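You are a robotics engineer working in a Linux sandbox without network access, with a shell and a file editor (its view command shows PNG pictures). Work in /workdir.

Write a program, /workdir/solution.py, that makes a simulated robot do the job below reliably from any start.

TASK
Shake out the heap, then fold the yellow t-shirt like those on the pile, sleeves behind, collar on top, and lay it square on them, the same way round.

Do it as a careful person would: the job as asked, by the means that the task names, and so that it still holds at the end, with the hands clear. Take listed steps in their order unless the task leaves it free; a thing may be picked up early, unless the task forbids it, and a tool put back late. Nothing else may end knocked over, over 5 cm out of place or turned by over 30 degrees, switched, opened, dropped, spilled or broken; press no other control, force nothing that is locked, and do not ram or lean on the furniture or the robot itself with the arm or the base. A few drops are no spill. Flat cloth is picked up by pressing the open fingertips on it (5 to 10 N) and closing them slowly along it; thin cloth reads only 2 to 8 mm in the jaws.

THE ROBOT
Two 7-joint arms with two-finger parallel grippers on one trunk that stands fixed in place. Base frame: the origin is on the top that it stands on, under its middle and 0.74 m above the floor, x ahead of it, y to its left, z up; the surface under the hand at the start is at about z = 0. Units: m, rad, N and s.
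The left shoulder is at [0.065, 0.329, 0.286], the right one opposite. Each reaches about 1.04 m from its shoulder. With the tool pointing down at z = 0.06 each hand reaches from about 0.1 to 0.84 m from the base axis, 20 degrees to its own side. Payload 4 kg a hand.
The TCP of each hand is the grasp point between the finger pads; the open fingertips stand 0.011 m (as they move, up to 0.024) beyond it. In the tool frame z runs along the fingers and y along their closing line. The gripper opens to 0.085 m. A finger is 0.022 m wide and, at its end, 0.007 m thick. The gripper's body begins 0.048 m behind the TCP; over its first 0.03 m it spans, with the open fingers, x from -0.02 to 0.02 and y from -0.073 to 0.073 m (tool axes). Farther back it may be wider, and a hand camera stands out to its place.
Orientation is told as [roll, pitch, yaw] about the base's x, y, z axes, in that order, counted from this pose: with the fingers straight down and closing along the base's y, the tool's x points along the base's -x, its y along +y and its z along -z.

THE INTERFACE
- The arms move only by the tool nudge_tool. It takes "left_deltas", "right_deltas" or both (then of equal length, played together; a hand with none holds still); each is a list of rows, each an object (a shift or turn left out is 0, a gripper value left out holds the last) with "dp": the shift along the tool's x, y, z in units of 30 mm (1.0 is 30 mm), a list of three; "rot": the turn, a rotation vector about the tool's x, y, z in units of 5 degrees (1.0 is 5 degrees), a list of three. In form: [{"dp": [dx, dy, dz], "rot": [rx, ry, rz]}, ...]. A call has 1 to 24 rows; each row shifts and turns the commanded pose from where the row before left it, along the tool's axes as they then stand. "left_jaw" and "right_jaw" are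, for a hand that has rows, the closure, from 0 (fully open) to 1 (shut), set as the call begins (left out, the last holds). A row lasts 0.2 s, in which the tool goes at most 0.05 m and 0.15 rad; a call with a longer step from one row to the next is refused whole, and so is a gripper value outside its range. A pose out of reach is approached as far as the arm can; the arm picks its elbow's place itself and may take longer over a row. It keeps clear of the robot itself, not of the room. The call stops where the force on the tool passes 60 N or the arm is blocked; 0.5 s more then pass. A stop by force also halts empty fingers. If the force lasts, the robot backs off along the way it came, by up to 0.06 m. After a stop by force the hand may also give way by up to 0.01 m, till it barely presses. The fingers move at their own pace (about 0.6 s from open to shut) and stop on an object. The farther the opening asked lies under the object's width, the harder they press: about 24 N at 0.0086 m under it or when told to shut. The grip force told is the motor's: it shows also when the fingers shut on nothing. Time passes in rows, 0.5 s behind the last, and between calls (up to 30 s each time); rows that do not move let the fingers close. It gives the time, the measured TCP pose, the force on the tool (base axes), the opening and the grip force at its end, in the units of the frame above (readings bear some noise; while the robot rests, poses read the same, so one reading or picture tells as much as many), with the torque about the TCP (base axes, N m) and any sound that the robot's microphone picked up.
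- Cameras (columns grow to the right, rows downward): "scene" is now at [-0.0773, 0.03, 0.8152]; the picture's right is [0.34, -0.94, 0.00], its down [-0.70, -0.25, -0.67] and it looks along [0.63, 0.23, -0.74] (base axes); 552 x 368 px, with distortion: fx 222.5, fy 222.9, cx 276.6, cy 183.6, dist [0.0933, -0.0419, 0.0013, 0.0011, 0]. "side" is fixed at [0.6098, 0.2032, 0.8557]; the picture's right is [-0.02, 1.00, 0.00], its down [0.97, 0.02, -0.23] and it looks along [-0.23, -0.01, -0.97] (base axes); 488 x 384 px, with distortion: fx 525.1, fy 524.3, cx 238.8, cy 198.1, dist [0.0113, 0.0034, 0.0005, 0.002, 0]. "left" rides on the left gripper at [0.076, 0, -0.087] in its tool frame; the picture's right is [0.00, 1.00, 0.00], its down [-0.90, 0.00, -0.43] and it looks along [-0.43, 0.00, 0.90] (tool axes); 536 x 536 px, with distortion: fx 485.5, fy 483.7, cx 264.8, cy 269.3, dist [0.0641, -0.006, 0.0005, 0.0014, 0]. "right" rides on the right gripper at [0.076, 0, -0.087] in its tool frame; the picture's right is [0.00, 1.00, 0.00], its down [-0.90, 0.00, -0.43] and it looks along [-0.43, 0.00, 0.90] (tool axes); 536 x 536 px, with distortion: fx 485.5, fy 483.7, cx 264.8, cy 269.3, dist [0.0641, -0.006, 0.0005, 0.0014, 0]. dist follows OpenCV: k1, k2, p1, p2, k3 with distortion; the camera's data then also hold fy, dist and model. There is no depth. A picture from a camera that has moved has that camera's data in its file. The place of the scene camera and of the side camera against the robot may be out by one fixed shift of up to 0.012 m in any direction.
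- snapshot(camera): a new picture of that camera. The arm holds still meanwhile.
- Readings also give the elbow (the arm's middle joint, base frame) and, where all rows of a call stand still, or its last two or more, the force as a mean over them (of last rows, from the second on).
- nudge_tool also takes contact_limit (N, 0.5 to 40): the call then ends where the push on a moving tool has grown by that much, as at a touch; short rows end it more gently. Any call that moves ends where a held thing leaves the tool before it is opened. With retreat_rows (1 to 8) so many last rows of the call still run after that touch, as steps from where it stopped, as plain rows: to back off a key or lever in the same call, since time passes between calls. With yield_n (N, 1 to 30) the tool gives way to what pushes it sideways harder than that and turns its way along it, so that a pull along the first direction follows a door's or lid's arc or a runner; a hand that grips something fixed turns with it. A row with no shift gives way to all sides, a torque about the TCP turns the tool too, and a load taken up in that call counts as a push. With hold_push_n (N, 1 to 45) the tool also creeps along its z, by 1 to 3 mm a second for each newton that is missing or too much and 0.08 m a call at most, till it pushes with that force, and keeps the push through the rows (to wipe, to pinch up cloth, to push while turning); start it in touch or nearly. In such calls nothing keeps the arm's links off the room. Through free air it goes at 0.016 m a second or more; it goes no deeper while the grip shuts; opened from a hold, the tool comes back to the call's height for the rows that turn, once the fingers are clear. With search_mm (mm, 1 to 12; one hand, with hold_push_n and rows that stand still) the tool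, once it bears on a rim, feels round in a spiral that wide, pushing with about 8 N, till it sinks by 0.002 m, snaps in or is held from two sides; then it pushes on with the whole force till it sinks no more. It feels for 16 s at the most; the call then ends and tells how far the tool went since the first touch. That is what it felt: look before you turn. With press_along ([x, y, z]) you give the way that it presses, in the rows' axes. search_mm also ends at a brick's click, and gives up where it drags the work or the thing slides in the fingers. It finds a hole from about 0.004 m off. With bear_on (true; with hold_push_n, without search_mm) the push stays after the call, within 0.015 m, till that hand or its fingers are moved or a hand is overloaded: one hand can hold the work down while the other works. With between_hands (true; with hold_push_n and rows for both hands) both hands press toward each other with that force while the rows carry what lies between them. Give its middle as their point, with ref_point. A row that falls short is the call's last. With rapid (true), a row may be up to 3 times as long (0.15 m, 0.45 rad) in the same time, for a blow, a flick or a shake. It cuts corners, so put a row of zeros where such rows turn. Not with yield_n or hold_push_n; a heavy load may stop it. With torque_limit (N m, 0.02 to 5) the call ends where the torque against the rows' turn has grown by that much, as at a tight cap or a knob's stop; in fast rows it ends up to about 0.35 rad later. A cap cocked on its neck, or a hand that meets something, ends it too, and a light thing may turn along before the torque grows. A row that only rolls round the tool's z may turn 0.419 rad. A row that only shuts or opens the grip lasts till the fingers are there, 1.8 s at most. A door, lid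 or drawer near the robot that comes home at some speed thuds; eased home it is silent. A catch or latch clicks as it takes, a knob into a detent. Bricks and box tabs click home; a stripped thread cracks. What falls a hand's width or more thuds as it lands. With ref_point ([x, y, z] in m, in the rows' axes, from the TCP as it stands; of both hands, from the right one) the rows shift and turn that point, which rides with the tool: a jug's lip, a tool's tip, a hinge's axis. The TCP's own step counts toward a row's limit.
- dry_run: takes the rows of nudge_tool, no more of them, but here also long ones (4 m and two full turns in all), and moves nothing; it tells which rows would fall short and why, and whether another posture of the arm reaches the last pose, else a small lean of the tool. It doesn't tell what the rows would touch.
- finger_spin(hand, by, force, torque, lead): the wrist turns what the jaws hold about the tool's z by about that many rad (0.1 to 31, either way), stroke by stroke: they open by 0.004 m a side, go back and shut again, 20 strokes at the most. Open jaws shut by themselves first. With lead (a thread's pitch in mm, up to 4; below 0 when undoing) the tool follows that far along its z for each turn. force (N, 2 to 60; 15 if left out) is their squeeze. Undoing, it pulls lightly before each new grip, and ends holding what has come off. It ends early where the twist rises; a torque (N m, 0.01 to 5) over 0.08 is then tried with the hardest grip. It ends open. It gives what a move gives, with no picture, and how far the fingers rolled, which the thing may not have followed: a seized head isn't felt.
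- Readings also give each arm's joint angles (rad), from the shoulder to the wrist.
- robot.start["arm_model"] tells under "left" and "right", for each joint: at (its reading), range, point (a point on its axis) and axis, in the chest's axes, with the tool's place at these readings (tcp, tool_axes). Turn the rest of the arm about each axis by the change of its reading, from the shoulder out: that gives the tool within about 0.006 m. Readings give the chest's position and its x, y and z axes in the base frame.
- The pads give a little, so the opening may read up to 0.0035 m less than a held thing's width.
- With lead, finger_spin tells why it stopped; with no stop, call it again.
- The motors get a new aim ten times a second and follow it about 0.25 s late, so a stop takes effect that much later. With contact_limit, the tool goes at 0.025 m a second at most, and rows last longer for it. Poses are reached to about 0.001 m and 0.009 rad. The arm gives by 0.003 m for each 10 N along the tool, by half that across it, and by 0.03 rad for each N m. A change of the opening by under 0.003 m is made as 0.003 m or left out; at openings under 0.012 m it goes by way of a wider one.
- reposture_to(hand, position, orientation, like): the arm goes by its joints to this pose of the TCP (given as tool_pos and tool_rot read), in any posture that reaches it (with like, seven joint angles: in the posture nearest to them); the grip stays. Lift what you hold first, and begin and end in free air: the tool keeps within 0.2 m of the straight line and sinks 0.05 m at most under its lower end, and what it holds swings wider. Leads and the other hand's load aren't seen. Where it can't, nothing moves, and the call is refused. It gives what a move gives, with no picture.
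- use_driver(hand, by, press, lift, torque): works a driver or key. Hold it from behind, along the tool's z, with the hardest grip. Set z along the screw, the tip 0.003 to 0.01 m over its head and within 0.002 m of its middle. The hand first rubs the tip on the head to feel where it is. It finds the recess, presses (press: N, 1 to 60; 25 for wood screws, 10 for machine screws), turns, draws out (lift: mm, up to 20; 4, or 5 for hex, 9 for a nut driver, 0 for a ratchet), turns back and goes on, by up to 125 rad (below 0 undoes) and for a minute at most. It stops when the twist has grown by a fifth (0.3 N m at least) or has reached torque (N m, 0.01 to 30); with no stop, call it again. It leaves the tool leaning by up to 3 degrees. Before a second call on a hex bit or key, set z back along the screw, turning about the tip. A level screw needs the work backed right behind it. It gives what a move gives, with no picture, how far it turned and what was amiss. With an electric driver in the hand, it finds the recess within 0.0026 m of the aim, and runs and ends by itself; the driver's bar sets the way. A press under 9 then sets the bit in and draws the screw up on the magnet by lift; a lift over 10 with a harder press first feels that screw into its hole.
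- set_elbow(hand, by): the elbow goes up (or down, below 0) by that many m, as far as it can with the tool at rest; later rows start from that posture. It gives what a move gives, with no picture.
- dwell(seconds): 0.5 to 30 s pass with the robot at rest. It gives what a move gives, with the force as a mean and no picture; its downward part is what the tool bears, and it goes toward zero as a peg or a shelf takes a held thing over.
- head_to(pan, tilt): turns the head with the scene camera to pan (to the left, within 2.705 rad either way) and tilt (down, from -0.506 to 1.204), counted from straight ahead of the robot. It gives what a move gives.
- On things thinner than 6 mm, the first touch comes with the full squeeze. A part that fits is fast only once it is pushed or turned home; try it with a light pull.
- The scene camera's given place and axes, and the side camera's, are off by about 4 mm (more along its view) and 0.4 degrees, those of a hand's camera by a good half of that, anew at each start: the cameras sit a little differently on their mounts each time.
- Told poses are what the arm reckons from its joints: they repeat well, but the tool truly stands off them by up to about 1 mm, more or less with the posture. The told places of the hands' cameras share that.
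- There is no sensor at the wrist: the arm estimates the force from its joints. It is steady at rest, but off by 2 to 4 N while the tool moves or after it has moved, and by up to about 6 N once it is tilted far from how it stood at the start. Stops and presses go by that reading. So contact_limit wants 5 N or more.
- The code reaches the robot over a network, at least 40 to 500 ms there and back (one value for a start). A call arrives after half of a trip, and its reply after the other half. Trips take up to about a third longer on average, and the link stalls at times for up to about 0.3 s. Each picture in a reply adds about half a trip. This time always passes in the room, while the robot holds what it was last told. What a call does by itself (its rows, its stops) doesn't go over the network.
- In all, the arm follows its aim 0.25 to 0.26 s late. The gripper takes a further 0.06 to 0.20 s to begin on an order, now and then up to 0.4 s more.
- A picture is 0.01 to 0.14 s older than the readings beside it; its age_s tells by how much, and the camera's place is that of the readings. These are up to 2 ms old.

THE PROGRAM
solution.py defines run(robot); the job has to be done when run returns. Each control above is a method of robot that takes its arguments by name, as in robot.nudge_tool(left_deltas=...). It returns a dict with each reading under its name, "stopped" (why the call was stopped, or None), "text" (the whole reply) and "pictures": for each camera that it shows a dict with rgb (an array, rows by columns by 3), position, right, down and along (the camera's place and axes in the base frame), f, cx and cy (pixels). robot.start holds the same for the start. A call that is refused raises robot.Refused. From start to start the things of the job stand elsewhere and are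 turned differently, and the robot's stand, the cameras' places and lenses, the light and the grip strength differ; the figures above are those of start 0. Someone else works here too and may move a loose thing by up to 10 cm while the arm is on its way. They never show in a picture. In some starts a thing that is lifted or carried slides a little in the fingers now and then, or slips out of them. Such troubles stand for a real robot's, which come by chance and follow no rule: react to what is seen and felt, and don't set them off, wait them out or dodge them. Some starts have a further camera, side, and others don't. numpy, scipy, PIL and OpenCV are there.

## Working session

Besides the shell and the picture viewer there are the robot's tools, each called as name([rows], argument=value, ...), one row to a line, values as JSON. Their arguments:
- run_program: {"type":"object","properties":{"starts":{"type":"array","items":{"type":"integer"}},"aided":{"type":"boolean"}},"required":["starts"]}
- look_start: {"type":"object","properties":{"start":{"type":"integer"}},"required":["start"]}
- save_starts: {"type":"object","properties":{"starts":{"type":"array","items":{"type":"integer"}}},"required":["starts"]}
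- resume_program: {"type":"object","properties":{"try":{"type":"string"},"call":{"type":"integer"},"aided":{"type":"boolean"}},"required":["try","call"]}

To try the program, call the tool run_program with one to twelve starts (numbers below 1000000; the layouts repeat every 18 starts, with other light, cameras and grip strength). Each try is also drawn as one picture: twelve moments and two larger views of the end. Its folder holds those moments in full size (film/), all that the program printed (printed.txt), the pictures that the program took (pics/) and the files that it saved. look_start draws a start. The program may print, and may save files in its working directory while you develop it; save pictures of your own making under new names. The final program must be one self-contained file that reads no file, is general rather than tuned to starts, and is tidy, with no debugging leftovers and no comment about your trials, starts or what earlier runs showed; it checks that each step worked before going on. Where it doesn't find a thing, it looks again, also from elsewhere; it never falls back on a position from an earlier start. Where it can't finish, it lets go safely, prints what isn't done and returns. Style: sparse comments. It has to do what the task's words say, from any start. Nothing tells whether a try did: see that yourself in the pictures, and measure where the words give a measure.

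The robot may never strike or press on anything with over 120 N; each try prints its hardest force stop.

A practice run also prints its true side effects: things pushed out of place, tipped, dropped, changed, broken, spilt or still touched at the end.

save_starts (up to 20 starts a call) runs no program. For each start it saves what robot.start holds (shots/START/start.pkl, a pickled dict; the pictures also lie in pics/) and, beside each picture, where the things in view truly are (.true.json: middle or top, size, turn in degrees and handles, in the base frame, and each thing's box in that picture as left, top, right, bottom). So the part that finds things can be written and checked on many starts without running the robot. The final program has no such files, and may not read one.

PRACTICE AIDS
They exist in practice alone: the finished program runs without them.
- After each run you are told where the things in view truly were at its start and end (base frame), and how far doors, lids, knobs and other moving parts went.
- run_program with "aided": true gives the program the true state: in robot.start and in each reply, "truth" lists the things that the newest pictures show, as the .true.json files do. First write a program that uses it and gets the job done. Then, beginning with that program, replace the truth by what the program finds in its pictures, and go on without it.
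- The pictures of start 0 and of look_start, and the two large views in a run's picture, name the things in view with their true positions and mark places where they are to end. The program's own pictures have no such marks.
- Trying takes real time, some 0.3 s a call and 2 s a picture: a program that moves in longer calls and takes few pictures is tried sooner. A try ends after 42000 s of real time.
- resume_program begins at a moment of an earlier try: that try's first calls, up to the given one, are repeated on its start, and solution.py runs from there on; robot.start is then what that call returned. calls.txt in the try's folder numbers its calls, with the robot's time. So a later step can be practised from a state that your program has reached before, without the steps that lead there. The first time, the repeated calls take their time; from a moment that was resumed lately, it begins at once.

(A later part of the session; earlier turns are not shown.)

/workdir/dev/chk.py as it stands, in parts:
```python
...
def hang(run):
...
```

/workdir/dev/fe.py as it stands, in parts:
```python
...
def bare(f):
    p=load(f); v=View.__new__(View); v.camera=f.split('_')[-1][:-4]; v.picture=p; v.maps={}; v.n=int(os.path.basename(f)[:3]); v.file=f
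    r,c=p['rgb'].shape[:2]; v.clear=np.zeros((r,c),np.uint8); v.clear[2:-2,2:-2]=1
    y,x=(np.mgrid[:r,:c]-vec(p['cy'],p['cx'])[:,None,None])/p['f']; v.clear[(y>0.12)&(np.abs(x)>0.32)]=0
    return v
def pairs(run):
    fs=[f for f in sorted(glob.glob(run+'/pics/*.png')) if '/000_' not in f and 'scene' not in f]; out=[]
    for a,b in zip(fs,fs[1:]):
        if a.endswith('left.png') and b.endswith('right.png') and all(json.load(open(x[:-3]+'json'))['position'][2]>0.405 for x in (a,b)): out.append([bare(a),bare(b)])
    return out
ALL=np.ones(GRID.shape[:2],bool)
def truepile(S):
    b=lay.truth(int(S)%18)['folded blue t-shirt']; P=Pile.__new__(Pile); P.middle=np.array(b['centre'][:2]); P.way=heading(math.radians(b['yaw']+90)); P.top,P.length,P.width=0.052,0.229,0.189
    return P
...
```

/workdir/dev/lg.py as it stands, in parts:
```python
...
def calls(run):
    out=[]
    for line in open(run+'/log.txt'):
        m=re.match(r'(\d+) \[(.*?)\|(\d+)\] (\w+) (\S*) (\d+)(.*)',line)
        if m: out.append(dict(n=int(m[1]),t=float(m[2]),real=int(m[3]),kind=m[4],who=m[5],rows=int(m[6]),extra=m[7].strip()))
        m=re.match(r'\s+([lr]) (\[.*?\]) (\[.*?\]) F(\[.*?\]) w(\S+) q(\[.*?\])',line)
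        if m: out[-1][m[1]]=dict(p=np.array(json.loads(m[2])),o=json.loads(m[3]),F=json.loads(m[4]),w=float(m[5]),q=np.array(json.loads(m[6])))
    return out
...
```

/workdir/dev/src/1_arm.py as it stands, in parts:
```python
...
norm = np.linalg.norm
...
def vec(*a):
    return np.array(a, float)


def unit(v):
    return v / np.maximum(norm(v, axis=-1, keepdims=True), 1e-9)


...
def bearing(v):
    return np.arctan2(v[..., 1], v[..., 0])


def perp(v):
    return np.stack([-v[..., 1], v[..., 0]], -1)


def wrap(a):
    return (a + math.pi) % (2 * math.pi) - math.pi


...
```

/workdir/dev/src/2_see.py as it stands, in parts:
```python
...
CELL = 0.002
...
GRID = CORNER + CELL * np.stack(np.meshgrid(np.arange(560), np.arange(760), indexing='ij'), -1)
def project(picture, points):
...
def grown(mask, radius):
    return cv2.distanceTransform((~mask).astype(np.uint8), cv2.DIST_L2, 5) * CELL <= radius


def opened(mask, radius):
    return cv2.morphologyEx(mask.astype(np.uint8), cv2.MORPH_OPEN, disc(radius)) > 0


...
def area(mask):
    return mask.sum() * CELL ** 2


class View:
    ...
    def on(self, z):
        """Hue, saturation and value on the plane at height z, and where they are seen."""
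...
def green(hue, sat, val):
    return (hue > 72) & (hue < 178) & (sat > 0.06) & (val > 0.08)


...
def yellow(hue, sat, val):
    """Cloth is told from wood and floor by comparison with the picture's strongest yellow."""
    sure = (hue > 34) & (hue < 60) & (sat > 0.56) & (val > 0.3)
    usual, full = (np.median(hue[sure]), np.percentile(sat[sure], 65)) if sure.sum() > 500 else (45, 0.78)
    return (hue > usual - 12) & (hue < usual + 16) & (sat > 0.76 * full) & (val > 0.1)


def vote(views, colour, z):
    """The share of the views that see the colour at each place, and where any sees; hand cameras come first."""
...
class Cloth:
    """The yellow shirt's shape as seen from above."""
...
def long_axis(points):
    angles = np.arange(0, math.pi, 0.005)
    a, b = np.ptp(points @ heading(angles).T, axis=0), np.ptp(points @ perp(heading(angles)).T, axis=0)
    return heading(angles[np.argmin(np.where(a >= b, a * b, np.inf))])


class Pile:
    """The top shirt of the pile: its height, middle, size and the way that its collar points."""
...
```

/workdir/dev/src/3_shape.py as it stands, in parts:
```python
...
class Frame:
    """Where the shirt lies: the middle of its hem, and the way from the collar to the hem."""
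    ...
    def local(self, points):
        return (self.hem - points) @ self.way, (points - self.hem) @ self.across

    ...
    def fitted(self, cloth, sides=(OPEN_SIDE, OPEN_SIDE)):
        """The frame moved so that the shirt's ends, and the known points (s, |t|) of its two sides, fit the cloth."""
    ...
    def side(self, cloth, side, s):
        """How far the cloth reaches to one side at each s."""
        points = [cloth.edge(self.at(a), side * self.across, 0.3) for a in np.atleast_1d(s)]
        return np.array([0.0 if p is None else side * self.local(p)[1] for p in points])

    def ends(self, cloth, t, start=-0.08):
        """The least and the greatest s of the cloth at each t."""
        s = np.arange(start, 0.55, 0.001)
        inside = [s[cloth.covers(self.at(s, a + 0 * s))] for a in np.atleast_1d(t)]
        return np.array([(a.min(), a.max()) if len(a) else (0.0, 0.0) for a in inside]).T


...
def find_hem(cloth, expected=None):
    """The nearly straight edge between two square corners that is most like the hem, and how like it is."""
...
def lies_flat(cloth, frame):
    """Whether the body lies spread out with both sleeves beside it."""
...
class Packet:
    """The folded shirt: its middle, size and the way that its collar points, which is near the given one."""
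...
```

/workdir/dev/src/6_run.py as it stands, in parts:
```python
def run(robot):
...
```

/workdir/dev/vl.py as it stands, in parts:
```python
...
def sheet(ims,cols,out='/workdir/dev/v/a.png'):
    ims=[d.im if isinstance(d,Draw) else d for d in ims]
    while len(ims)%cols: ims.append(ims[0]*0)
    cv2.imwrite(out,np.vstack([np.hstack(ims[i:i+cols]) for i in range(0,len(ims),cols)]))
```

View /workdir/dev/v/b.png

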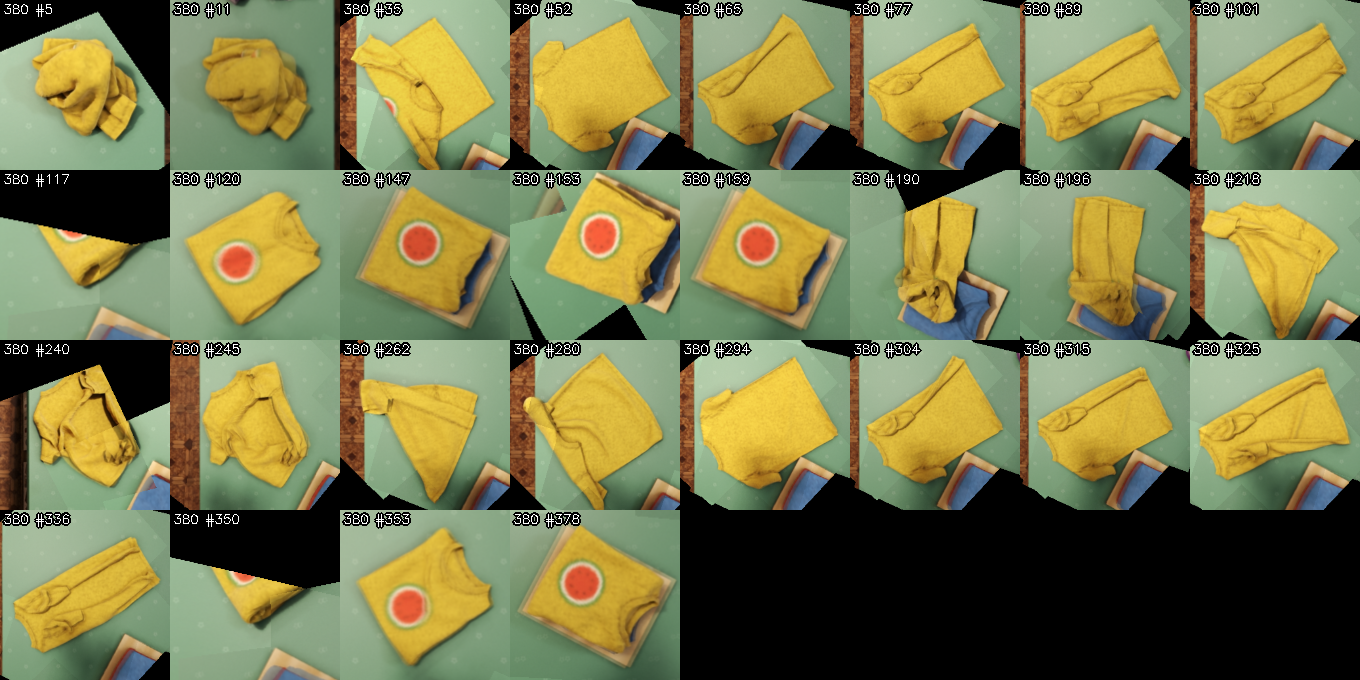

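View /workdir/dev/v/c.png

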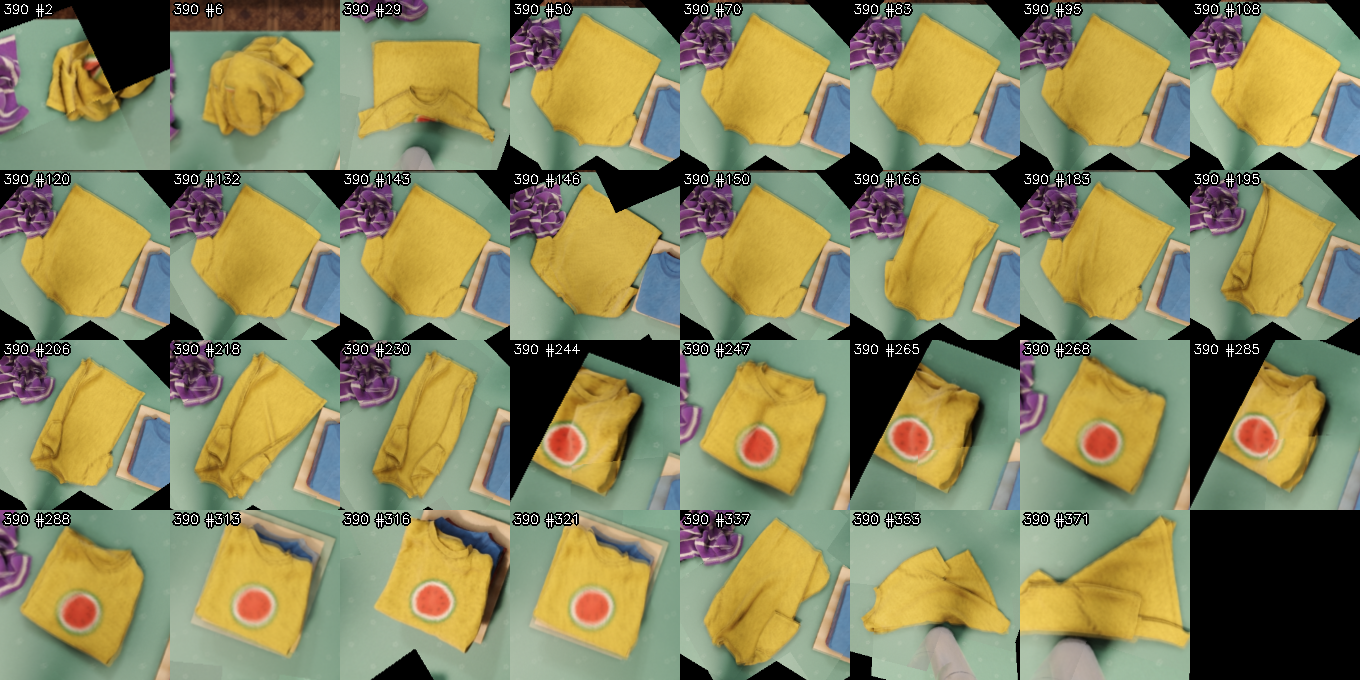

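View /workdir/dev/v/a.png

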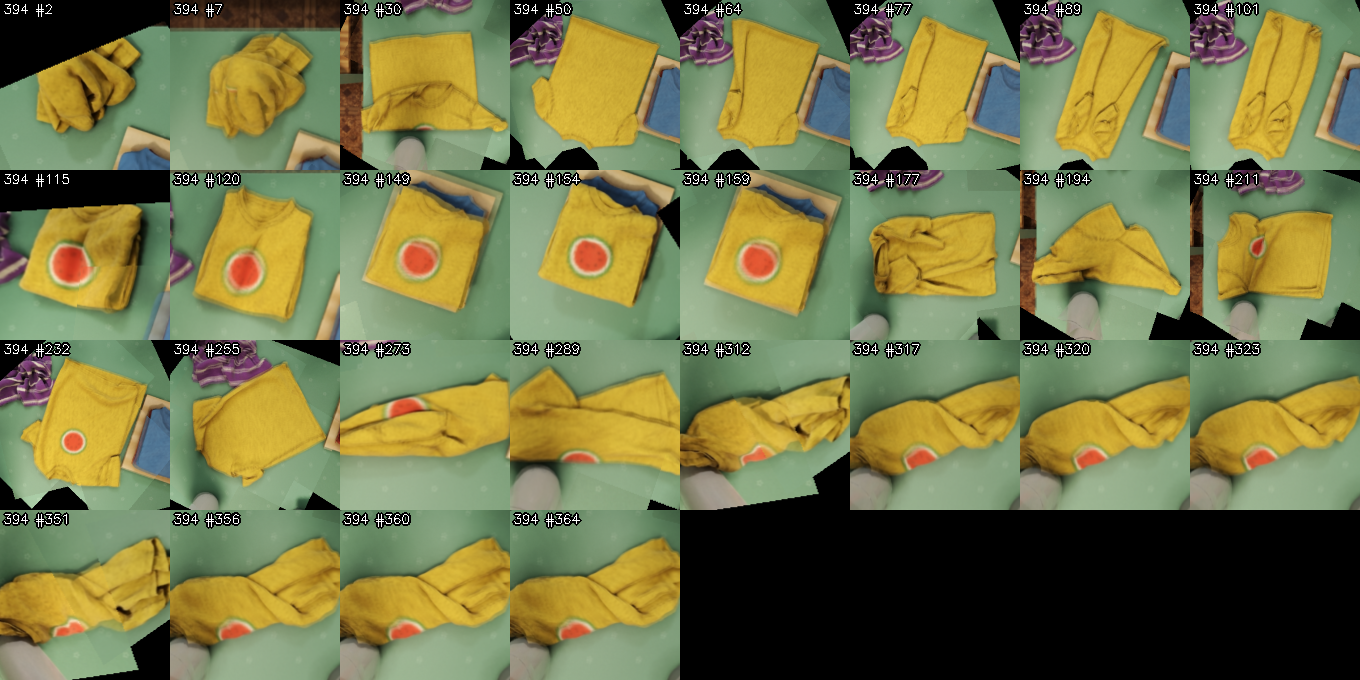

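```bash
cd /workdir/dev; cat > col.py <<'EOF'
# packet on the table, pinch depth, and how the collar end came to lie
from chk import *
from multiprocessing import Pool
def one(run):
    S=int(run.split('start')[-1]); T=truepile(S); Ls=pairs(run); out=[]
    for a,b,qs,tips in hang(run):
        if not(tips[0][2]>0.2 and norm(tips[0][:2]-T.middle)<0.17): continue
        n=int(os.path.basename(a)[:3]); bef=[L for L in Ls if L[0].n<n]; aft=[L for L in Ls if L[0].n>n]
        if not aft: continue
        try:
            P=[Pile(x) for x in bef[::-1][1:3]if area(vote(x,blue,0.044)[0]>0.4)>0.028][0]
            C0=Cloth(bef[-1],ALL,0.015); mo=GRID[opened(vote(bef[-1],red,0.015)[0]>0.4,0.004)&C0.mask].mean(0); w=unit(C0.middle-mo)
            ax=long_axis(C0.outline); w=max((ax,-ax,perp(ax),-perp(ax)),key=lambda v:v@w); K0=Packet(C0,w)
            C=Cloth(aft[0],ALL,P.top+0.015); K=Packet(C,P.way)
        except Exception as e: continue
        hg=tips[0][2]-P.top-0.035; e=K0.frame.ends(C0,[0.07,-0.07],-0.16)[0]
        D=cv2.distanceTransform((~C.mask).astype(np.uint8),cv2.DIST_L2,5)*CELL; s=Frame(P.middle,P.way).local(GRID)[0]
        pos=(K.middle-P.middle)@P.way
        out.append((K0.length-hg,run[8:],'L0 %.0f hang %.0f in %.0f from shoulder %.0f %.0f | L %.0f dL %+.0f collar at %+.0f fold at %+.0f bare %.0f turn %+.1f'%(K0.length*1e3,hg*1e3,(K0.length-hg)*1e3,*((K0.length/2-hg-e)*1e3),K.length*1e3,(K.length-K0.length)*1e3,(pos+K.length/2-P.length/2)*1e3,(K.length/2-pos-P.length/2)*1e3,(D*P.mask)[s<0].max()*1e3,math.degrees(wrap(bearing(K.way)-bearing(P.way))))))
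    return out
if __name__=='__main__':
    R=sum(Pool(2).map(one,sorted(glob.glob('../runs/01[45689]_start*'))),[])
    for r in sorted(R)[::-1]: print(*r[1:])
EOF
OMP_NUM_THREADS=1 python3 col.py
```

```text
019_start394 L0 238 hang 141 in 97 from shoulder 87 82 | L 201 dL -36 collar at -23 fold at +10 bare 32 turn -2.0
019_start389 L0 237 hang 154 in 83 from shoulder 56 73 | L 222 dL -15 collar at +10 fold at -8 bare 7 turn -6.9
019_start380 L0 230 hang 152 in 79 from shoulder 69 56 | L 202 dL -28 collar at -23 fold at +5 bare 30 turn -2.9
014_start314 L0 223 hang 144 in 78 from shoulder 56 65 | L 204 dL -18 collar at -19 fold at -1 bare 37 turn +4.0
016_start347 L0 226 hang 150 in 76 from shoulder 49 70 | L 208 dL -18 collar at -4 fold at -2 bare 16 turn +4.6
016_start345 L0 228 hang 153 in 75 from shoulder 48 69 | L 220 dL -8 collar at +5 fold at -1 bare 10 turn +3.7
014_start312 L0 227 hang 151 in 75 from shoulder 63 64 | L 218 dL -9 collar at +3 fold at -0 bare 8 turn +4.0
016_start351 L0 226 hang 152 in 74 from shoulder 56 72 | L 227 dL +1 collar at +9 fold at +2 bare 6 turn -2.0
018_start375 L0 226 hang 153 in 74 from shoulder 61 64 | L 233 dL +7 collar at +13 fold at +3 bare 6 turn -1.4
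016_start349 L0 224 hang 150 in 73 from shoulder 62 56 | L 213 dL -10 collar at +1 fold at -1 bare 16 turn +0.6
014_start307 L0 225 hang 152 in 73 from shoulder 56 54 | L 212 dL -13 collar at -2 fold at -3 bare 28 turn +7.2
014_start313 L0 228 hang 155 in 72 from shoulder 60 62 | L 222 dL -6 collar at +2 fold at +4 bare 14 turn +1.7
014_start320 L0 237 hang 166 in 71 from shoulder 50 68 | L 212 dL -26 collar at -5 fold at -2 bare 21 turn +2.9
019_start393 L0 226 hang 156 in 71 from shoulder 61 60 | L 225 dL -1 collar at +6 fold at -4 bare 7 turn +4.6
018_start370 L0 221 hang 151 in 70 from shoulder 60 65 | L 223 dL +2 collar at +8 fold at -2 bare 6 turn -2.9
019_start382 L0 227 hang 158 in 70 from shoulder 58 56 | L 223 dL -4 collar at -0 fold at +2 bare 13 turn +2.6
015_start332 L0 224 hang 154 in 70 from shoulder 56 61 | L 224 dL +0 collar at +8 fold at -1 bare 7 turn +0.9
019_start381 L0 226 hang 157 in 69 from shoulder 42 58 | L 217 dL -9 collar at -5 fold at +2 bare 27 turn -1.7
015_start329 L0 220 hang 151 in 69 from shoulder 44 62 | L 160 dL -60 collar at +148 fold at -204 bare 250 turn -17.2
014_start310 L0 223 hang 155 in 68 from shoulder 56 61 | L 214 dL -9 collar at +4 fold at -5 bare 4 turn +3.4
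018_start361 L0 225 hang 158 in 67 from shoulder 61 54 | L 230 dL +5 collar at +8 fold at +4 bare 20 turn +4.3
019_start384 L0 227 hang 160 in 67 from shoulder 45 57 | L 228 dL +1 collar at +7 fold at +4 bare 6 turn +1.7
018_start374 L0 220 hang 153 in 67 from shoulder 56 52 | L 223 dL +3 collar at +9 fold at -2 bare 4 turn +0.9
018_start371 L0 223 hang 157 in 66 from shoulder 50 57 | L 230 dL +7 collar at +10 fold at +0 bare 10 turn -2.3
016_start344 L0 225 hang 159 in 66 from shoulder 59 54 | L 220 dL -6 collar at -5 fold at +3 bare 15 turn -2.6
014_start323 L0 222 hang 157 in 65 from shoulder 47 60 | L 222 dL +0 collar at +3 fold at +2 bare 10 turn -2.3
014_start315 L0 225 hang 160 in 65 from shoulder 48 54 | L 218 dL -7 collar at +5 fold at -4 bare 2 turn -0.6
016_start358 L0 221 hang 156 in 65 from shoulder 49 57 | L 216 dL -5 collar at +2 fold at -3 bare 14 turn +0.6
016_start359 L0 222 hang 159 in 63 from shoulder 47 56 | L 228 dL +6 collar at +9 fold at +4 bare 6 turn -0.6
014_start322 L0 222 hang 158 in 63 from shoulder 37 45 | L 214 dL -8 collar at +2 fold at -4 bare 6 turn +0.6
019_start395 L0 214 hang 151 in 63 from shoulder 56 44 | L 228 dL +13 collar at +9 fold at +3 bare 7 turn -4.6
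019_start380 L0 221 hang 158 in 63 from shoulder 54 52 | L 227 dL +6 collar at +4 fold at +3 bare 13 turn -3.4
018_start373 L0 226 hang 163 in 63 from shoulder 41 52 | L 211 dL -15 collar at -6 fold at -2 bare 11 turn +2.0
016_start342 L0 224 hang 161 in 63 from shoulder 43 50 | L 220 dL -4 collar at +1 fold at +5 bare 14 turn +3.7
015_start329 L0 202 hang 140 in 63 from shoulder 61 57 | L 133 dL -70 collar at +133 fold at -216 bare 250 turn -5.4
018_start362 L0 216 hang 154 in 63 from shoulder 50 53 | L 204 dL -12 collar at -18 fold at -2 bare 33 turn +0.9
019_start390 L0 217 hang 154 in 62 from shoulder 48 40 | L 211 dL -6 collar at -15 fold at +2 bare 41 turn -2.3
015_start328 L0 219 hang 157 in 62 from shoulder 49 55 | L 214 dL -5 collar at -1 fold at -1 bare 19 turn -6.3
018_start366 L0 217 hang 155 in 62 from shoulder 50 59 | L 227 dL +10 collar at +5 fold at +4 bare 10 turn -6.3
018_start360 L0 219 hang 157 in 62 from shoulder 47 47 | L 226 dL +7 collar at +10 fold at +3 bare 0 turn +0.0
015_start336 L0 225 hang 164 in 61 from shoulder 50 53 | L 220 dL -5 collar at +7 fold at -2 bare 2 turn +2.6
014_start306 L0 224 hang 162 in 61 from shoulder 44 52 | L 222 dL -1 collar at +1 fold at +4 bare 8 turn +0.6
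015_start329 L0 208 hang 148 in 60 from shoulder 54 59 | L 146 dL -62 collar at +143 fold at -214 bare 252 turn -13.5
016_start350 L0 217 hang 157 in 59 from shoulder 47 50 | L 217 dL +1 collar at +4 fold at -2 bare 3 turn +1.4
018_start365 L0 218 hang 159 in 59 from shoulder 43 53 | L 222 dL +4 collar at +0 fold at +1 bare 16 turn -3.7
015_start337 L0 218 hang 160 in 59 from shoulder 46 47 | L 217 dL -1 collar at -1 fold at -3 bare 20 turn -5.7
019_start385 L0 217 hang 158 in 59 from shoulder 43 48 | L 223 dL +6 collar at -3 fold at +1 bare 11 turn +0.3
015_start338 L0 220 hang 162 in 58 from shoulder 53 36 | L 226 dL +6 collar at +9 fold at -0 bare 2 turn -2.9
014_start308 L0 224 hang 167 in 57 from shoulder 45 47 | L 219 dL -5 collar at -4 fold at -0 bare 16 turn -0.9
016_start356 L0 217 hang 160 in 57 from shoulder 46 40 | L 202 dL -15 collar at -3 fold at -16 bare 13 turn -3.2
019_start386 L0 221 hang 165 in 57 from shoulder 48 45 | L 217 dL -4 collar at +2 fold at +0 bare 6 turn +0.0
018_start372 L0 215 hang 159 in 57 from shoulder 44 49 | L 206 dL -10 collar at -3 fold at -11 bare 14 turn -2.0
016_start352 L0 216 hang 160 in 56 from shoulder 40 50 | L 212 dL -4 collar at +5 fold at -12 bare 13 turn -3.7
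015_start327 L0 215 hang 159 in 56 from shoulder 45 41 | L 219 dL +4 collar at +2 fold at -2 bare 6 turn +1.7
015_start339 L0 213 hang 159 in 54 from shoulder 39 45 | L 214 dL +2 collar at +2 fold at -4 bare 4 turn -4.3
015_start335 L0 214 hang 160 in 53 from shoulder 37 42 | L 212 dL -2 collar at +17 fold at -22 bare 4 turn -0.3
018_start364 L0 209 hang 155 in 53 from shoulder 46 45 | L 217 dL +9 collar at +3 fold at -3 bare 16 turn +0.3
014_start309 L0 216 hang 164 in 53 from shoulder 34 43 | L 208 dL -9 collar at +7 fold at -15 bare 2 turn +3.7
015_start330 L0 212 hang 161 in 50 from shoulder 40 44 | L 212 dL -0 collar at +6 fold at -9 bare 3 turn +0.3
016_start343 L0 217 hang 171 in 46 from shoulder 32 38 | L 219 dL +2 collar at -0 fold at -1 bare 22 turn +2.0
015_start329 L0 207 hang 162 in 44 from shoulder 45 36 | L 155 dL -52 collar at +139 fold at -201 bare 248 turn -10.3
```

```bash
cd /workdir/dev; cat > p390.py <<'EOF'
from fe import *
run='../runs/019_start390'
L=[x for x in pairs(run) if x[0].n==70][0]; C=Cloth(L,ALL); hem,sc=find_hem(C); f=hem.fitted(C); print(sc,lies_flat(C,f),f.way,f.hem)
t, s = np.linspace(-0.12, 0.12, 13), np.arange(0.03, 0.21, 0.02)
print(*[(x*1e3).round() for x in f.ends(C,t)],[(f.side(C,k,s)*1e3).round() for k in (1,-1)],[f.side(C,k,np.arange(0.27,0.38,0.02)).max() for k in (1,-1)])
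ims=[]
for n in ('070_left','071_right','074_left','075_right'):
    v=bare(f'{run}/pics/{n}.png'); rgb=v.picture['rgb']; h,s,w=cv2.split(cv2.cvtColor(cv2.GaussianBlur(rgb,(0,0),0.7).astype(np.float32)/255,cv2.COLOR_RGB2HSV))
    im=rgb[...,::-1].copy(); im2=im.copy(); im2[yellow(h,s,w)]=(255,0,255); im2[green(h,s,w)]=(255,255,0); ims+=[cv2.resize(i,(330,330)) for i in (im,im2)]
    *hsv,seen=v.on(0.006); rim=grown(C.mask,0.012)&grown(~C.mask,0.012); print(n,area(seen&~rim&C.mask&green(*hsv))*1e4,area(seen&~rim&~C.mask&yellow(*hsv))*1e4)
sheet(ims,4); print(open(run+'/calls.txt').read().split('\n')[44:80])
EOF
python3 p390.py; cp v/a.png v/b.png
```

```text
0.9985000851362541 False [ 0.89089211 -0.45421497] [0.61759561 0.08576027]
[25. 23. 19. 20. 19. 18. 16. 16. 13. 12. 11.  7.  8.] [381. 389. 397. 405. 415. 403. 400. 401. 402. 410. 396. 383. 373.] [array([161., 162., 161., 162., 160., 161., 160., 161., 162.]), array([162., 163., 164., 163., 164., 161., 160., 161., 160.])] [np.float64(0.20899999999999996), np.float64(0.19199999999999998)]
070_left 0.0 0.0
071_right 0.0 0.08
074_left 0.0 0.0
075_right 2.96 0.0
['45 114.7 s nudge_tool', '46 118.5 s nudge_tool', '47 120.9 s nudge_tool', '48 126.3 s nudge_tool', '49 128.6 s nudge_tool', '50 131.8 s nudge_tool', '51 135.0 s reposture_to', '52 135.3 s snapshot', '53 135.7 s snapshot', '54 139.8 s nudge_tool', '55 140.1 s snapshot', '56 140.6 s snapshot', '57 142.7 s nudge_tool', '58 144.5 s nudge_tool', '59 150.8 s nudge_tool', '60 153.1 s nudge_tool', '61 155.4 s nudge_tool', '62 155.7 s snapshot', '63 156.1 s snapshot', '64 160.8 s nudge_tool', '65 161.1 s snapshot', '66 161.6 s snapshot', '67 163.7 s nudge_tool', '68 166.1 s nudge_tool', '69 173.0 s nudge_tool', '70 175.2 s nudge_tool', '71 177.7 s nudge_tool', '72 178.0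 s snapshot', '73 178.4 s snapshot', '74 183.4 s nudge_tool', '75 183.7 s snapshot', '76 184.2 s snapshot', '77 186.2 s nudge_tool', '78 188.0 s nudge_tool', '79 194.4 s nudge_tool', '80 197.4 s nudge_tool']
```

View /workdir/dev/v/b.png

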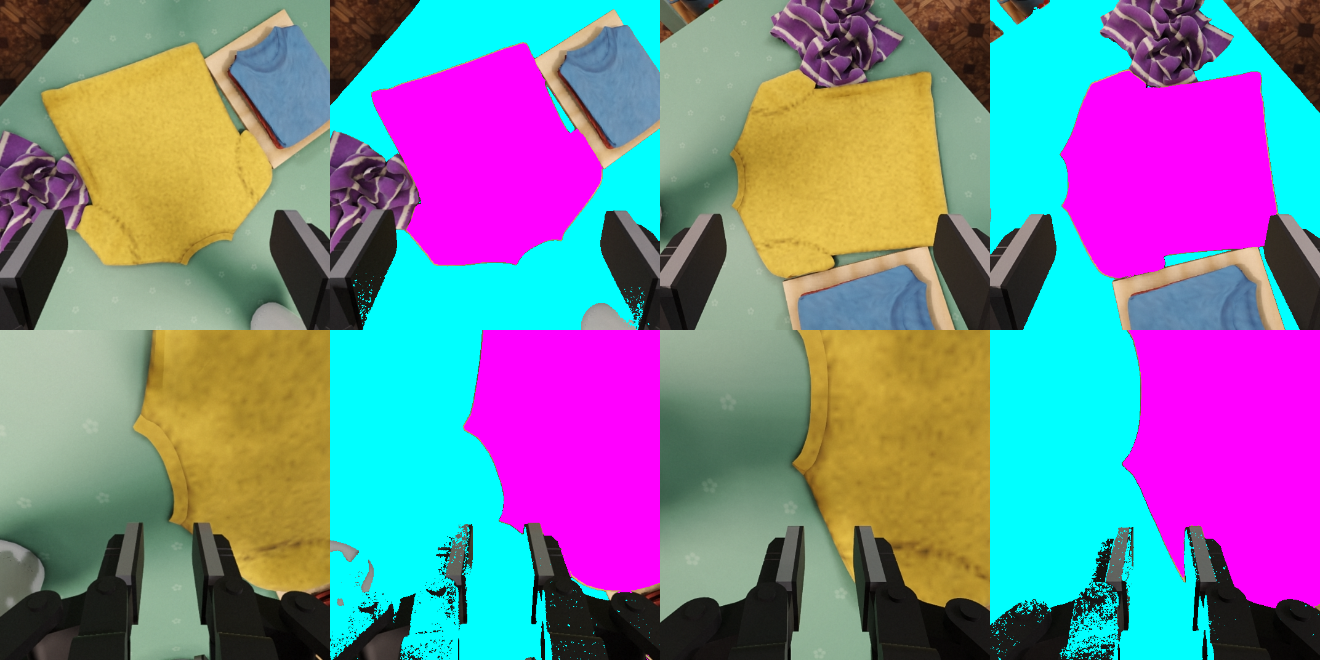

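```bash
cd /workdir/dev; cat > cl.py <<'EOF'
# per case: packet on table, hanging (both cameras), on pile (both cameras, close-up)
from chk import *
px=int(os.environ.get('PX',270)); ims=[]
def crop(v,c,z,half):
    u,w=project(v.picture,vec(*c,z))[0].astype(int); im=np.pad(v.picture['rgb'][...,::-1],((300,300),(300,300),(0,0)))[w+300-half:w+300+half,u+300-half:u+300+half]
    return cv2.resize(im,(px,px),interpolation=cv2.INTER_CUBIC)
for arg in sys.argv[1:]:
    run=glob.glob(f'../runs/01[3-9]_start{arg}')+glob.glob(f'../runs/02*_start{arg}'); run=sorted(run)[-1] if 0 else [r for r in run if '017_' not in r][0]; T=truepile(arg); Ls=pairs(run)
    a,b,qs,tips=[x for x in hang(run) if x[3][0][2]>0.2 and norm(x[3][0][:2]-T.middle)<0.17][0]
    n=int(os.path.basename(a)[:3]); bef=[L for L in Ls if L[0].n<n][-1]; aft=[L for L in Ls if L[0].n>n][0]
    row=[crop(bef[0],Cloth(bef,ALL,0.015).middle,0.015,125)]+[cv2.resize(bare(f).picture['rgb'][...,::-1],(px,px)) for f in (a,b)]+[crop(v,T.middle+0.06*T.way,0.06,105) for v in aft]
    cv2.putText(row[0],arg,(3,18),0,0.6,(0,0,0),2); ims+=row
sheet(ims,5)
EOF
python3 cl.py 394 380 390 362; cp v/a.png v/b.png; python3 cl.py 314 381 389 384; grep -n -E "pinch|let_go" ../runs/016_start345/log.txt | head -12 | cut -c1-150
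```

```text
20:10 [18.4|71] nudge spread/spread/shake_out/lay_out/lay/lay/pinch/pinch/travel 4
25:13 [20.3|117] nudge spread/spread/shake_out/lay_out/lay/lay/pinch/pinch 5
28:14 [21.9|203] nudge spread/spread/shake_out/lay_out/lay/lay/pinch/pinch 5
31:15 [24.2|364] nudge spread/spread/shake_out/lay_out/lay/lay/pinch/pinch 4
52:22 [45.1|1058] nudge spread/spread/shake_out/lay_out/lay/lay/let_go 7
68:28 [61.9|1117] nudge spread/spread/lay_from_hem/lay/lay/pinch/pinch/travel 16
73:31 [63.5|1151] nudge spread/spread/lay_from_hem/lay/lay/pinch/pinch 4
76:32 [65.1|1214] nudge spread/spread/lay_from_hem/lay/lay/pinch/pinch 5
79:33 [71.4|1451] nudge spread/spread/lay_from_hem/lay/lay/pinch/pinch 4
94:38 [88.2|2034] nudge spread/spread/lay_from_hem/lay/lay/let_go 7
110:44 [102.0|2092] nudge fold/fold/fold_side/attempt/attempt/logged/<lambda>/fold_sleeve/fold_in/fold_in/pinch/pinch/travel 7
114:46 [103.4|2123] nudge fold/fold/fold_side/attempt/attempt/logged/<lambda>/fold_sleeve/fold_in/fold_in/pinch/pinch 4
```

View /workdir/dev/v/b.png

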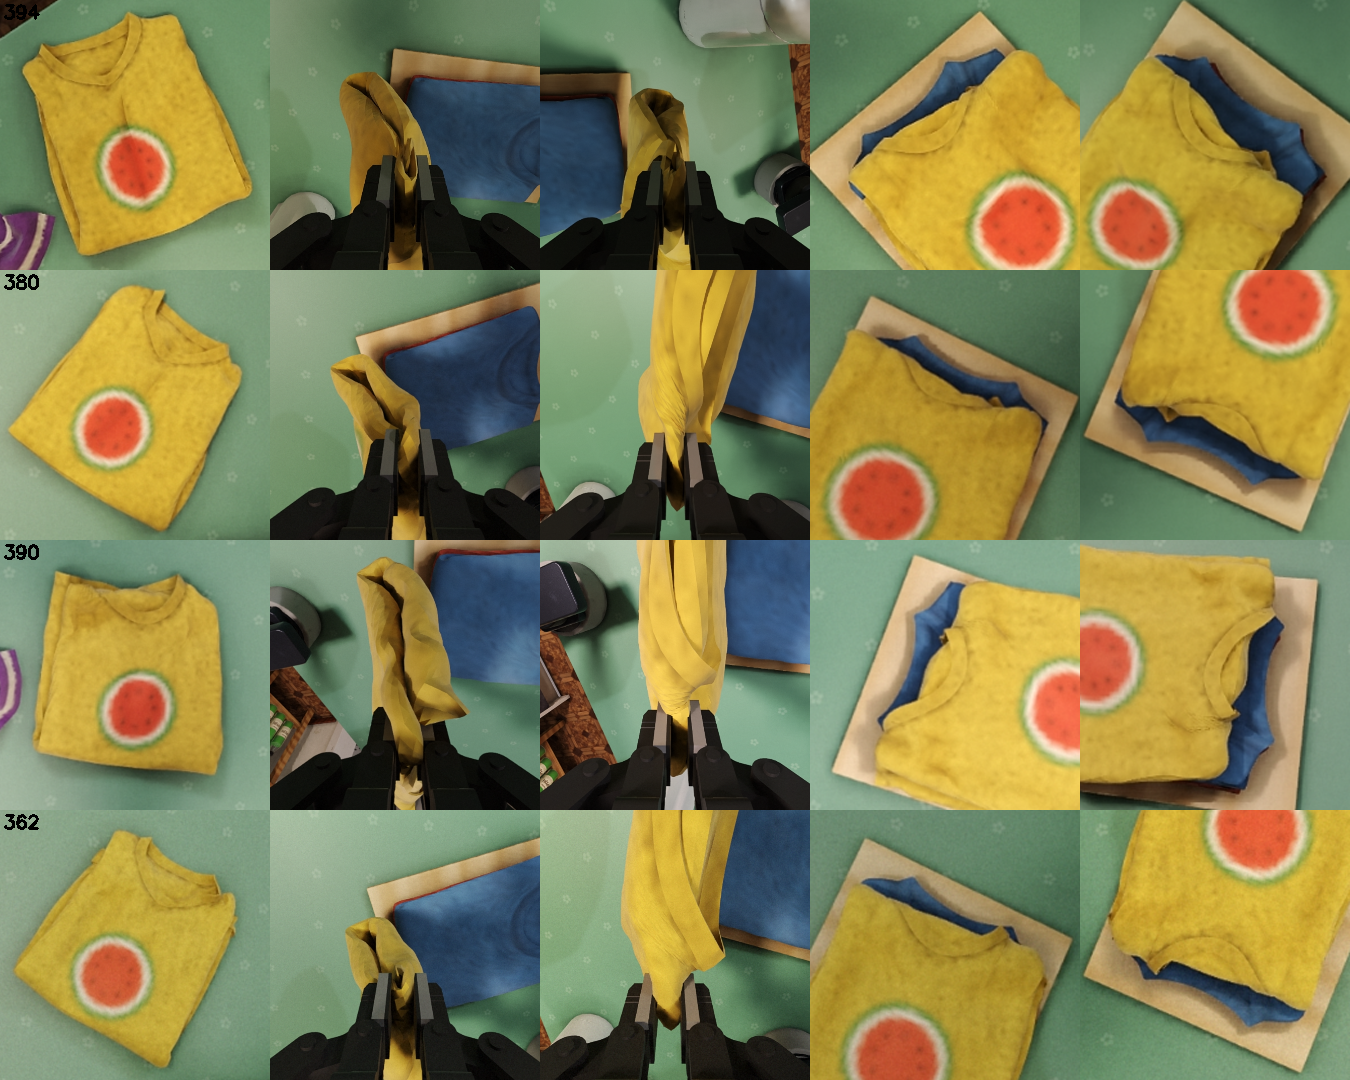

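View /workdir/dev/v/a.png

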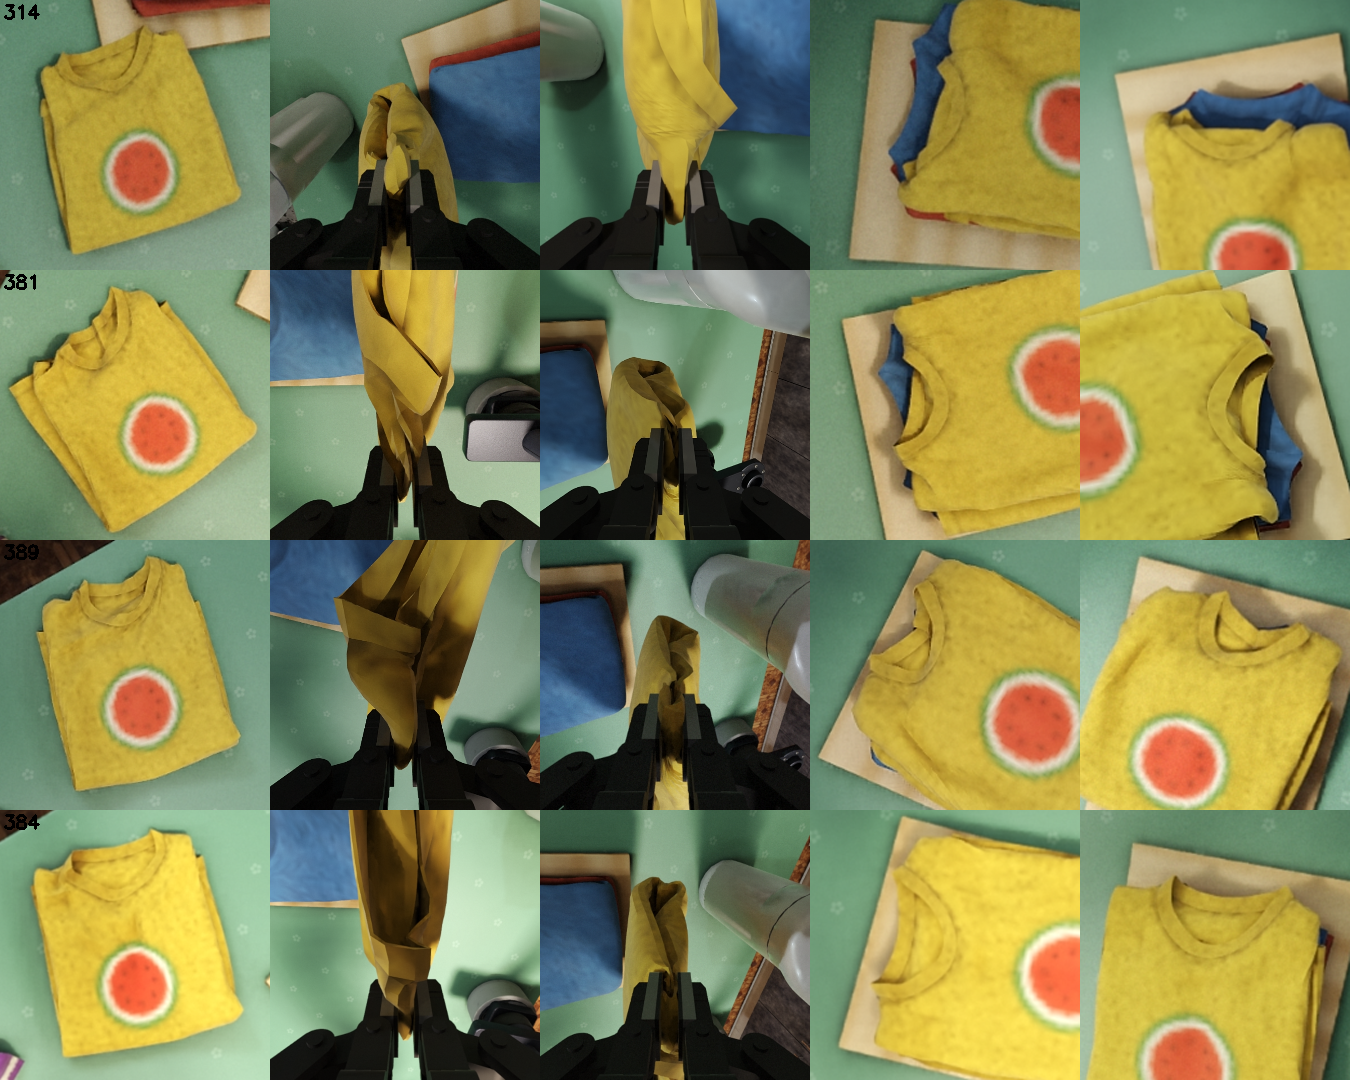

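```bash
cd /workdir/dev; ls old; for d in old/src*; do echo == $d; grep -h -A12 "def lay_packet" $d/5_job.py 2>/dev/null | grep -E "let_go|0\.6|stops.append"; grep -h "def let_go" $d/5_job.py; done; ls -ld --time-style=full-iso ../runs/01[5-9]_* | awk '{print $7,$9}' | cut -c1-8,19- | tr '\n' ' '; echo; ls ../runs | grep -v -E "^01[3-9]" | tr '\n' ' '; ls -l --time-style=full-iso ../runs/017*/ ; head -5 ../runs/017*/log.txt; tail -5 ../runs/017*/log.txt; cat x6.py
```

```text
e.py
fake.py
lib.py
src008
src009
src011
src011b
src012
src013
src014
src014b
src015
src018
src019
== old/src008
    def let_go(self, away, gap=0.03):
== old/src009
    def let_go(self, away, gap=0.03, sweep=(0.018, 0.013)):
== old/src011
        stops = [(foot + way * k * hang * math.cos(a), line, span, level + z + k * hang * math.sin(a), -0.6 * math.cos(a) * way)
        stops.append((fold + way * hang, line, span, level + 0.013, -0.6 * way))
    def let_go(self, away, gap=0.03, sweep=(0.018, 0.013)):
== old/src011b
        stops = [(foot + way * k * hang * math.cos(a), line, span, level + z + k * hang * math.sin(a), -0.6 * math.cos(a) * way)
        stops.append((fold + way * hang, line, span, level + 0.013, -0.6 * way))
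    def let_go(self, away, gap=0.03, sweep=(0.018, 0.013)):
== old/src012
        stops = [(foot + way * k * hang * math.cos(a), line, span, level + z + k * hang * math.sin(a), -0.6 * math.cos(a) * way)
        stops.append((fold + way * hang, line, span, level + 0.013, -0.6 * way))
    def let_go(self, away, gap=0.03, sweep=(0.018, 0.013)):
== old/src013
        stops = [(foot + way * k * hang * math.cos(a), line, span, level + z + k * hang * math.sin(a), -0.6 * math.cos(a) * way)
        stops.append((fold + way * (hang + 0.009), line, span + 2 * STRETCH, level + 0.013, -0.6 * way))
    def let_go(self, away, gap=0.03, sweep=(0.018, 0.013)):
== old/src014
        stops = [(foot + way * k * hang * math.cos(a), line, span, level + z + k * hang * math.sin(a), -0.6 * math.cos(a) * way)
        stops.append((fold + way * (hang + 0.009), line, span + 2 * STRETCH, level + 0.013, -0.6 * way))
    def let_go(self, away, gap=0.03, sweep=(0.018, 0.013)):
== old/src014b
        stops = [(foot + way * k * hang * math.cos(a), line, span, level + z + k * hang * math.sin(a), -0.6 * math.cos(a) * way)
        stops.append((fold + way * (hang + 0.009), line, span + 2 * STRETCH, level + 0.013, -0.6 * way))
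    def let_go(self, away, gap=0.03, sweep=(0.018, 0.013)):
== old/src015
        stops = [(foot + way * k * hang * math.cos(a), line, span, level + z + k * hang * math.sin(a), -0.6 * math.cos(a) * way)
        stops.append((fold + way * (hang + 0.009), line, span + 2 * STRETCH, level + 0.013, -0.6 * way))
    def let_go(self, away, gap=0.03, sweep=(0.018, 0.013)):
== old/src018
        stops.append((fold + way * (hang + 0.008), level + 0.013, 1))
        self.arms.move(self.route([(middle, perp(way), span, z, -0.6 * k * way) for middle, z, k in stops]), 0.03)
        self.let_go(way, 0.04)
    def let_go(self, away, gap=0.03, sweep=(0.018, 0.013)):
== old/src019
        stops.append((fold + way * (hang + 0.008), level + 0.013, 1))
        self.arms.move(self.route([(middle, perp(way), span, z, -0.6 * k * way) for middle, z, k in stops]), 0.03)
        self.let_go(way, 0.04)
    def let_go(self, away, gap=0.03, sweep=(0.018, 0.013)):
03:14:03 ../runs/015_start325 02:11:12 ../runs/015_start327 02:08:22 ../runs/015_start328 02:55:05 ../runs/015_start329 02:05:07 ../runs/015_start330 02:17:25 ../runs/015_start332 00:32:32 ../runs/015_start334 01:57:50 ../runs/015_start335 02:15:49 ../runs/015_start336 02:09:34 ../runs/015_start337 02:11:02 ../runs/015_start338 02:00:45 ../runs/015_start339 05:47:17 ../runs/016_start342 05:41:44 ../runs/016_start343 05:40:33 ../runs/016_start344 05:48:23 ../runs/016_start345 05:51:04 ../runs/016_start347 05:49:13 ../runs/016_start349 05:45:34 ../runs/016_start350 05:52:32 ../runs/016_start351 05:35:27 ../runs/016_start352 05:52:44 ../runs/016_start356 05:48:23 ../runs/016_start358 05:54:18 ../runs/016_start359 08:17:52 ../runs/017_start356 12:04:22 ../runs/018_start360 12:03:07 ../runs/018_start361 11:59:28 ../runs/018_start362 12:08:38 ../runs/018_start364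 12:05:56 ../runs/018_start365 11:59:34 ../runs/018_start366 12:00:37 ../runs/018_start370 11:58:58 ../runs/018_start371 12:21:06 ../runs/018_start372 12:00:41 ../runs/018_start373 13:45:25 ../runs/018_start374 12:10:14 ../runs/018_start375 18:44:09 ../runs/019_start380 16:29:05 ../runs/019_start381 16:21:29 ../runs/019_start382 16:20:07 ../runs/019_start384 16:27:54 ../runs/019_start385 16:34:13 ../runs/019_start386 14:48:14 ../runs/019_start387 16:23:39 ../runs/019_start389 18:36:38 ../runs/019_start390 16:23:14 ../runs/019_start393 18:46:15 ../runs/019_start394 16:33:15 ../runs/019_start395 
002_start0 003_start0 004_start10 004_start15 004_start6 005_start15 005_start33 005_start51 006_start105 006_start123 006_start141 006_start15 006_start159 006_start177 006_start195 006_start213 006_start33 006_start51 006_start69 006_start87 007_start18 007_start19 007_start20 007_start21 007_start22 007_start23 007_start25 007_start27 007_start29 007_start30 007_start32 007_start35 008_start100 008_start101 008_start119 008_start28 008_start43 008_start46 008_start47 008_start61 008_start64 008_start65 008_start82 008_start83 009_start216 009_start217 009_start218 009_start219 009_start220 009_start221 009_start222 009_start224 009_start225 009_start228 009_start230 009_start232 010_start216 010_start217 010_start218 011_start235 011_start236 011_start238 011_start241 011_start242 011_start243 011_start244 011_start245 011_start247 011_start249 011_start250 011_start251 012_start252 012_start253 012_start254 012_start255 012_start256 012_start258 012_start259 012_start260 012_start261 012_start262 012_start263 012_start266 total 1700
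-rw-r--r-- 1 agent agent    2888 1970-01-01 00:00:00.000000000 +0000 calls.txt
drwxr-xr-x 2 agent agent    4096 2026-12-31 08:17:52.247932715 +0000 film
-rw-r--r-- 1 agent agent 1649397 1970-01-01 00:00:00.000000000 +0000 film.png
-rw-r--r-- 1 agent agent    2764 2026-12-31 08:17:18.615934226 +0000 log.txt
drwxr-xr-x 2 agent agent    4096 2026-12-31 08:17:18.593756458 +0000 pics
-rw-r--r-- 1 agent agent      95 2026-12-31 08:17:19.095934204 +0000 printed.txt
-rw-r--r-- 1 agent agent   69544 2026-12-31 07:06:23.501367884 +0000 solution.py
# hang 0.15851033711047463 span 0.15087881249693202 fold [ 0.11818366 -0.024317  ]
1 [251.9|42] nudge  2
      l [0.1392, 0.0516, 0.2364] [254, -15, 0] F[1.4, -3.3, 1.4] w0.0109 q[1.01, 0.13, -0.04, 2.0, -0.25, 1.15, -2.23]
      r [0.1383, -0.0966, 0.2352] [-263, -1, -7] F[-1.9, 0.6, 0.5] w0.0088 q[1.62, 0.03, 0.37, 2.09, 0.01, 1.14, -2.7]
2 snap left
24 [276.4|612] repos see_cloth/look/unwind/reposture 0
      l [0.3446, 0.0487, 0.4685] [84, -17, -30] F[2.3, 1.4, 1.4] w0.0847 q[0.03, 0.21, -0.4, 1.3, -0.52, 1.69, 1.2]
      r [0.3426, -0.0935, 0.469] [-88, -15, 30] F[-0.5, -3.0, 2.4] w0.0851 q[-0.08, 0.15, -0.37, 1.36, -0.53, 1.73, 1.26]
25 snap left
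26 snap right


def run(robot):
    robot=Logged(robot); job=Job(robot); arms=job.arms
    job.room=Room.__new__(Room); job.room.top=np.ones(GRID.shape[:2],bool); job.room.things=~job.room.top
    P=job.pile=Pile.__new__(Pile); P.middle,P.way,P.top,P.length,P.width=vec(0.2262,-0.0223),heading(math.radians(2.0)),0.052,0.221,0.181; P.mask=polygon(P.corners(0))
    job.yaws={h:arms.aim[h][3] for h in HANDS}; way=P.way; job.line=perp(way)
    mid,span=job.held(); hang=np.mean([fingertips(arms.aim[h])[2] for h in HANDS])-P.top-0.035; fold=mid-way*0.013; level=P.top
    robot.note('hang',hang,'span',span,'fold',fold)
    exec(VARIANT,{**globals(),**locals()})
    job.cloth=None; job.see_cloth(P.middle,P.top+0.015); K=Packet(job.cloth,way)
    print('packet',K.middle.round(4),'%.1f size %.3f %.3f fill %.2f'%(math.degrees(bearing(K.way)),K.length,K.width,K.fill),(K.beyond(P)*1000).round().astype(int).tolist())
```

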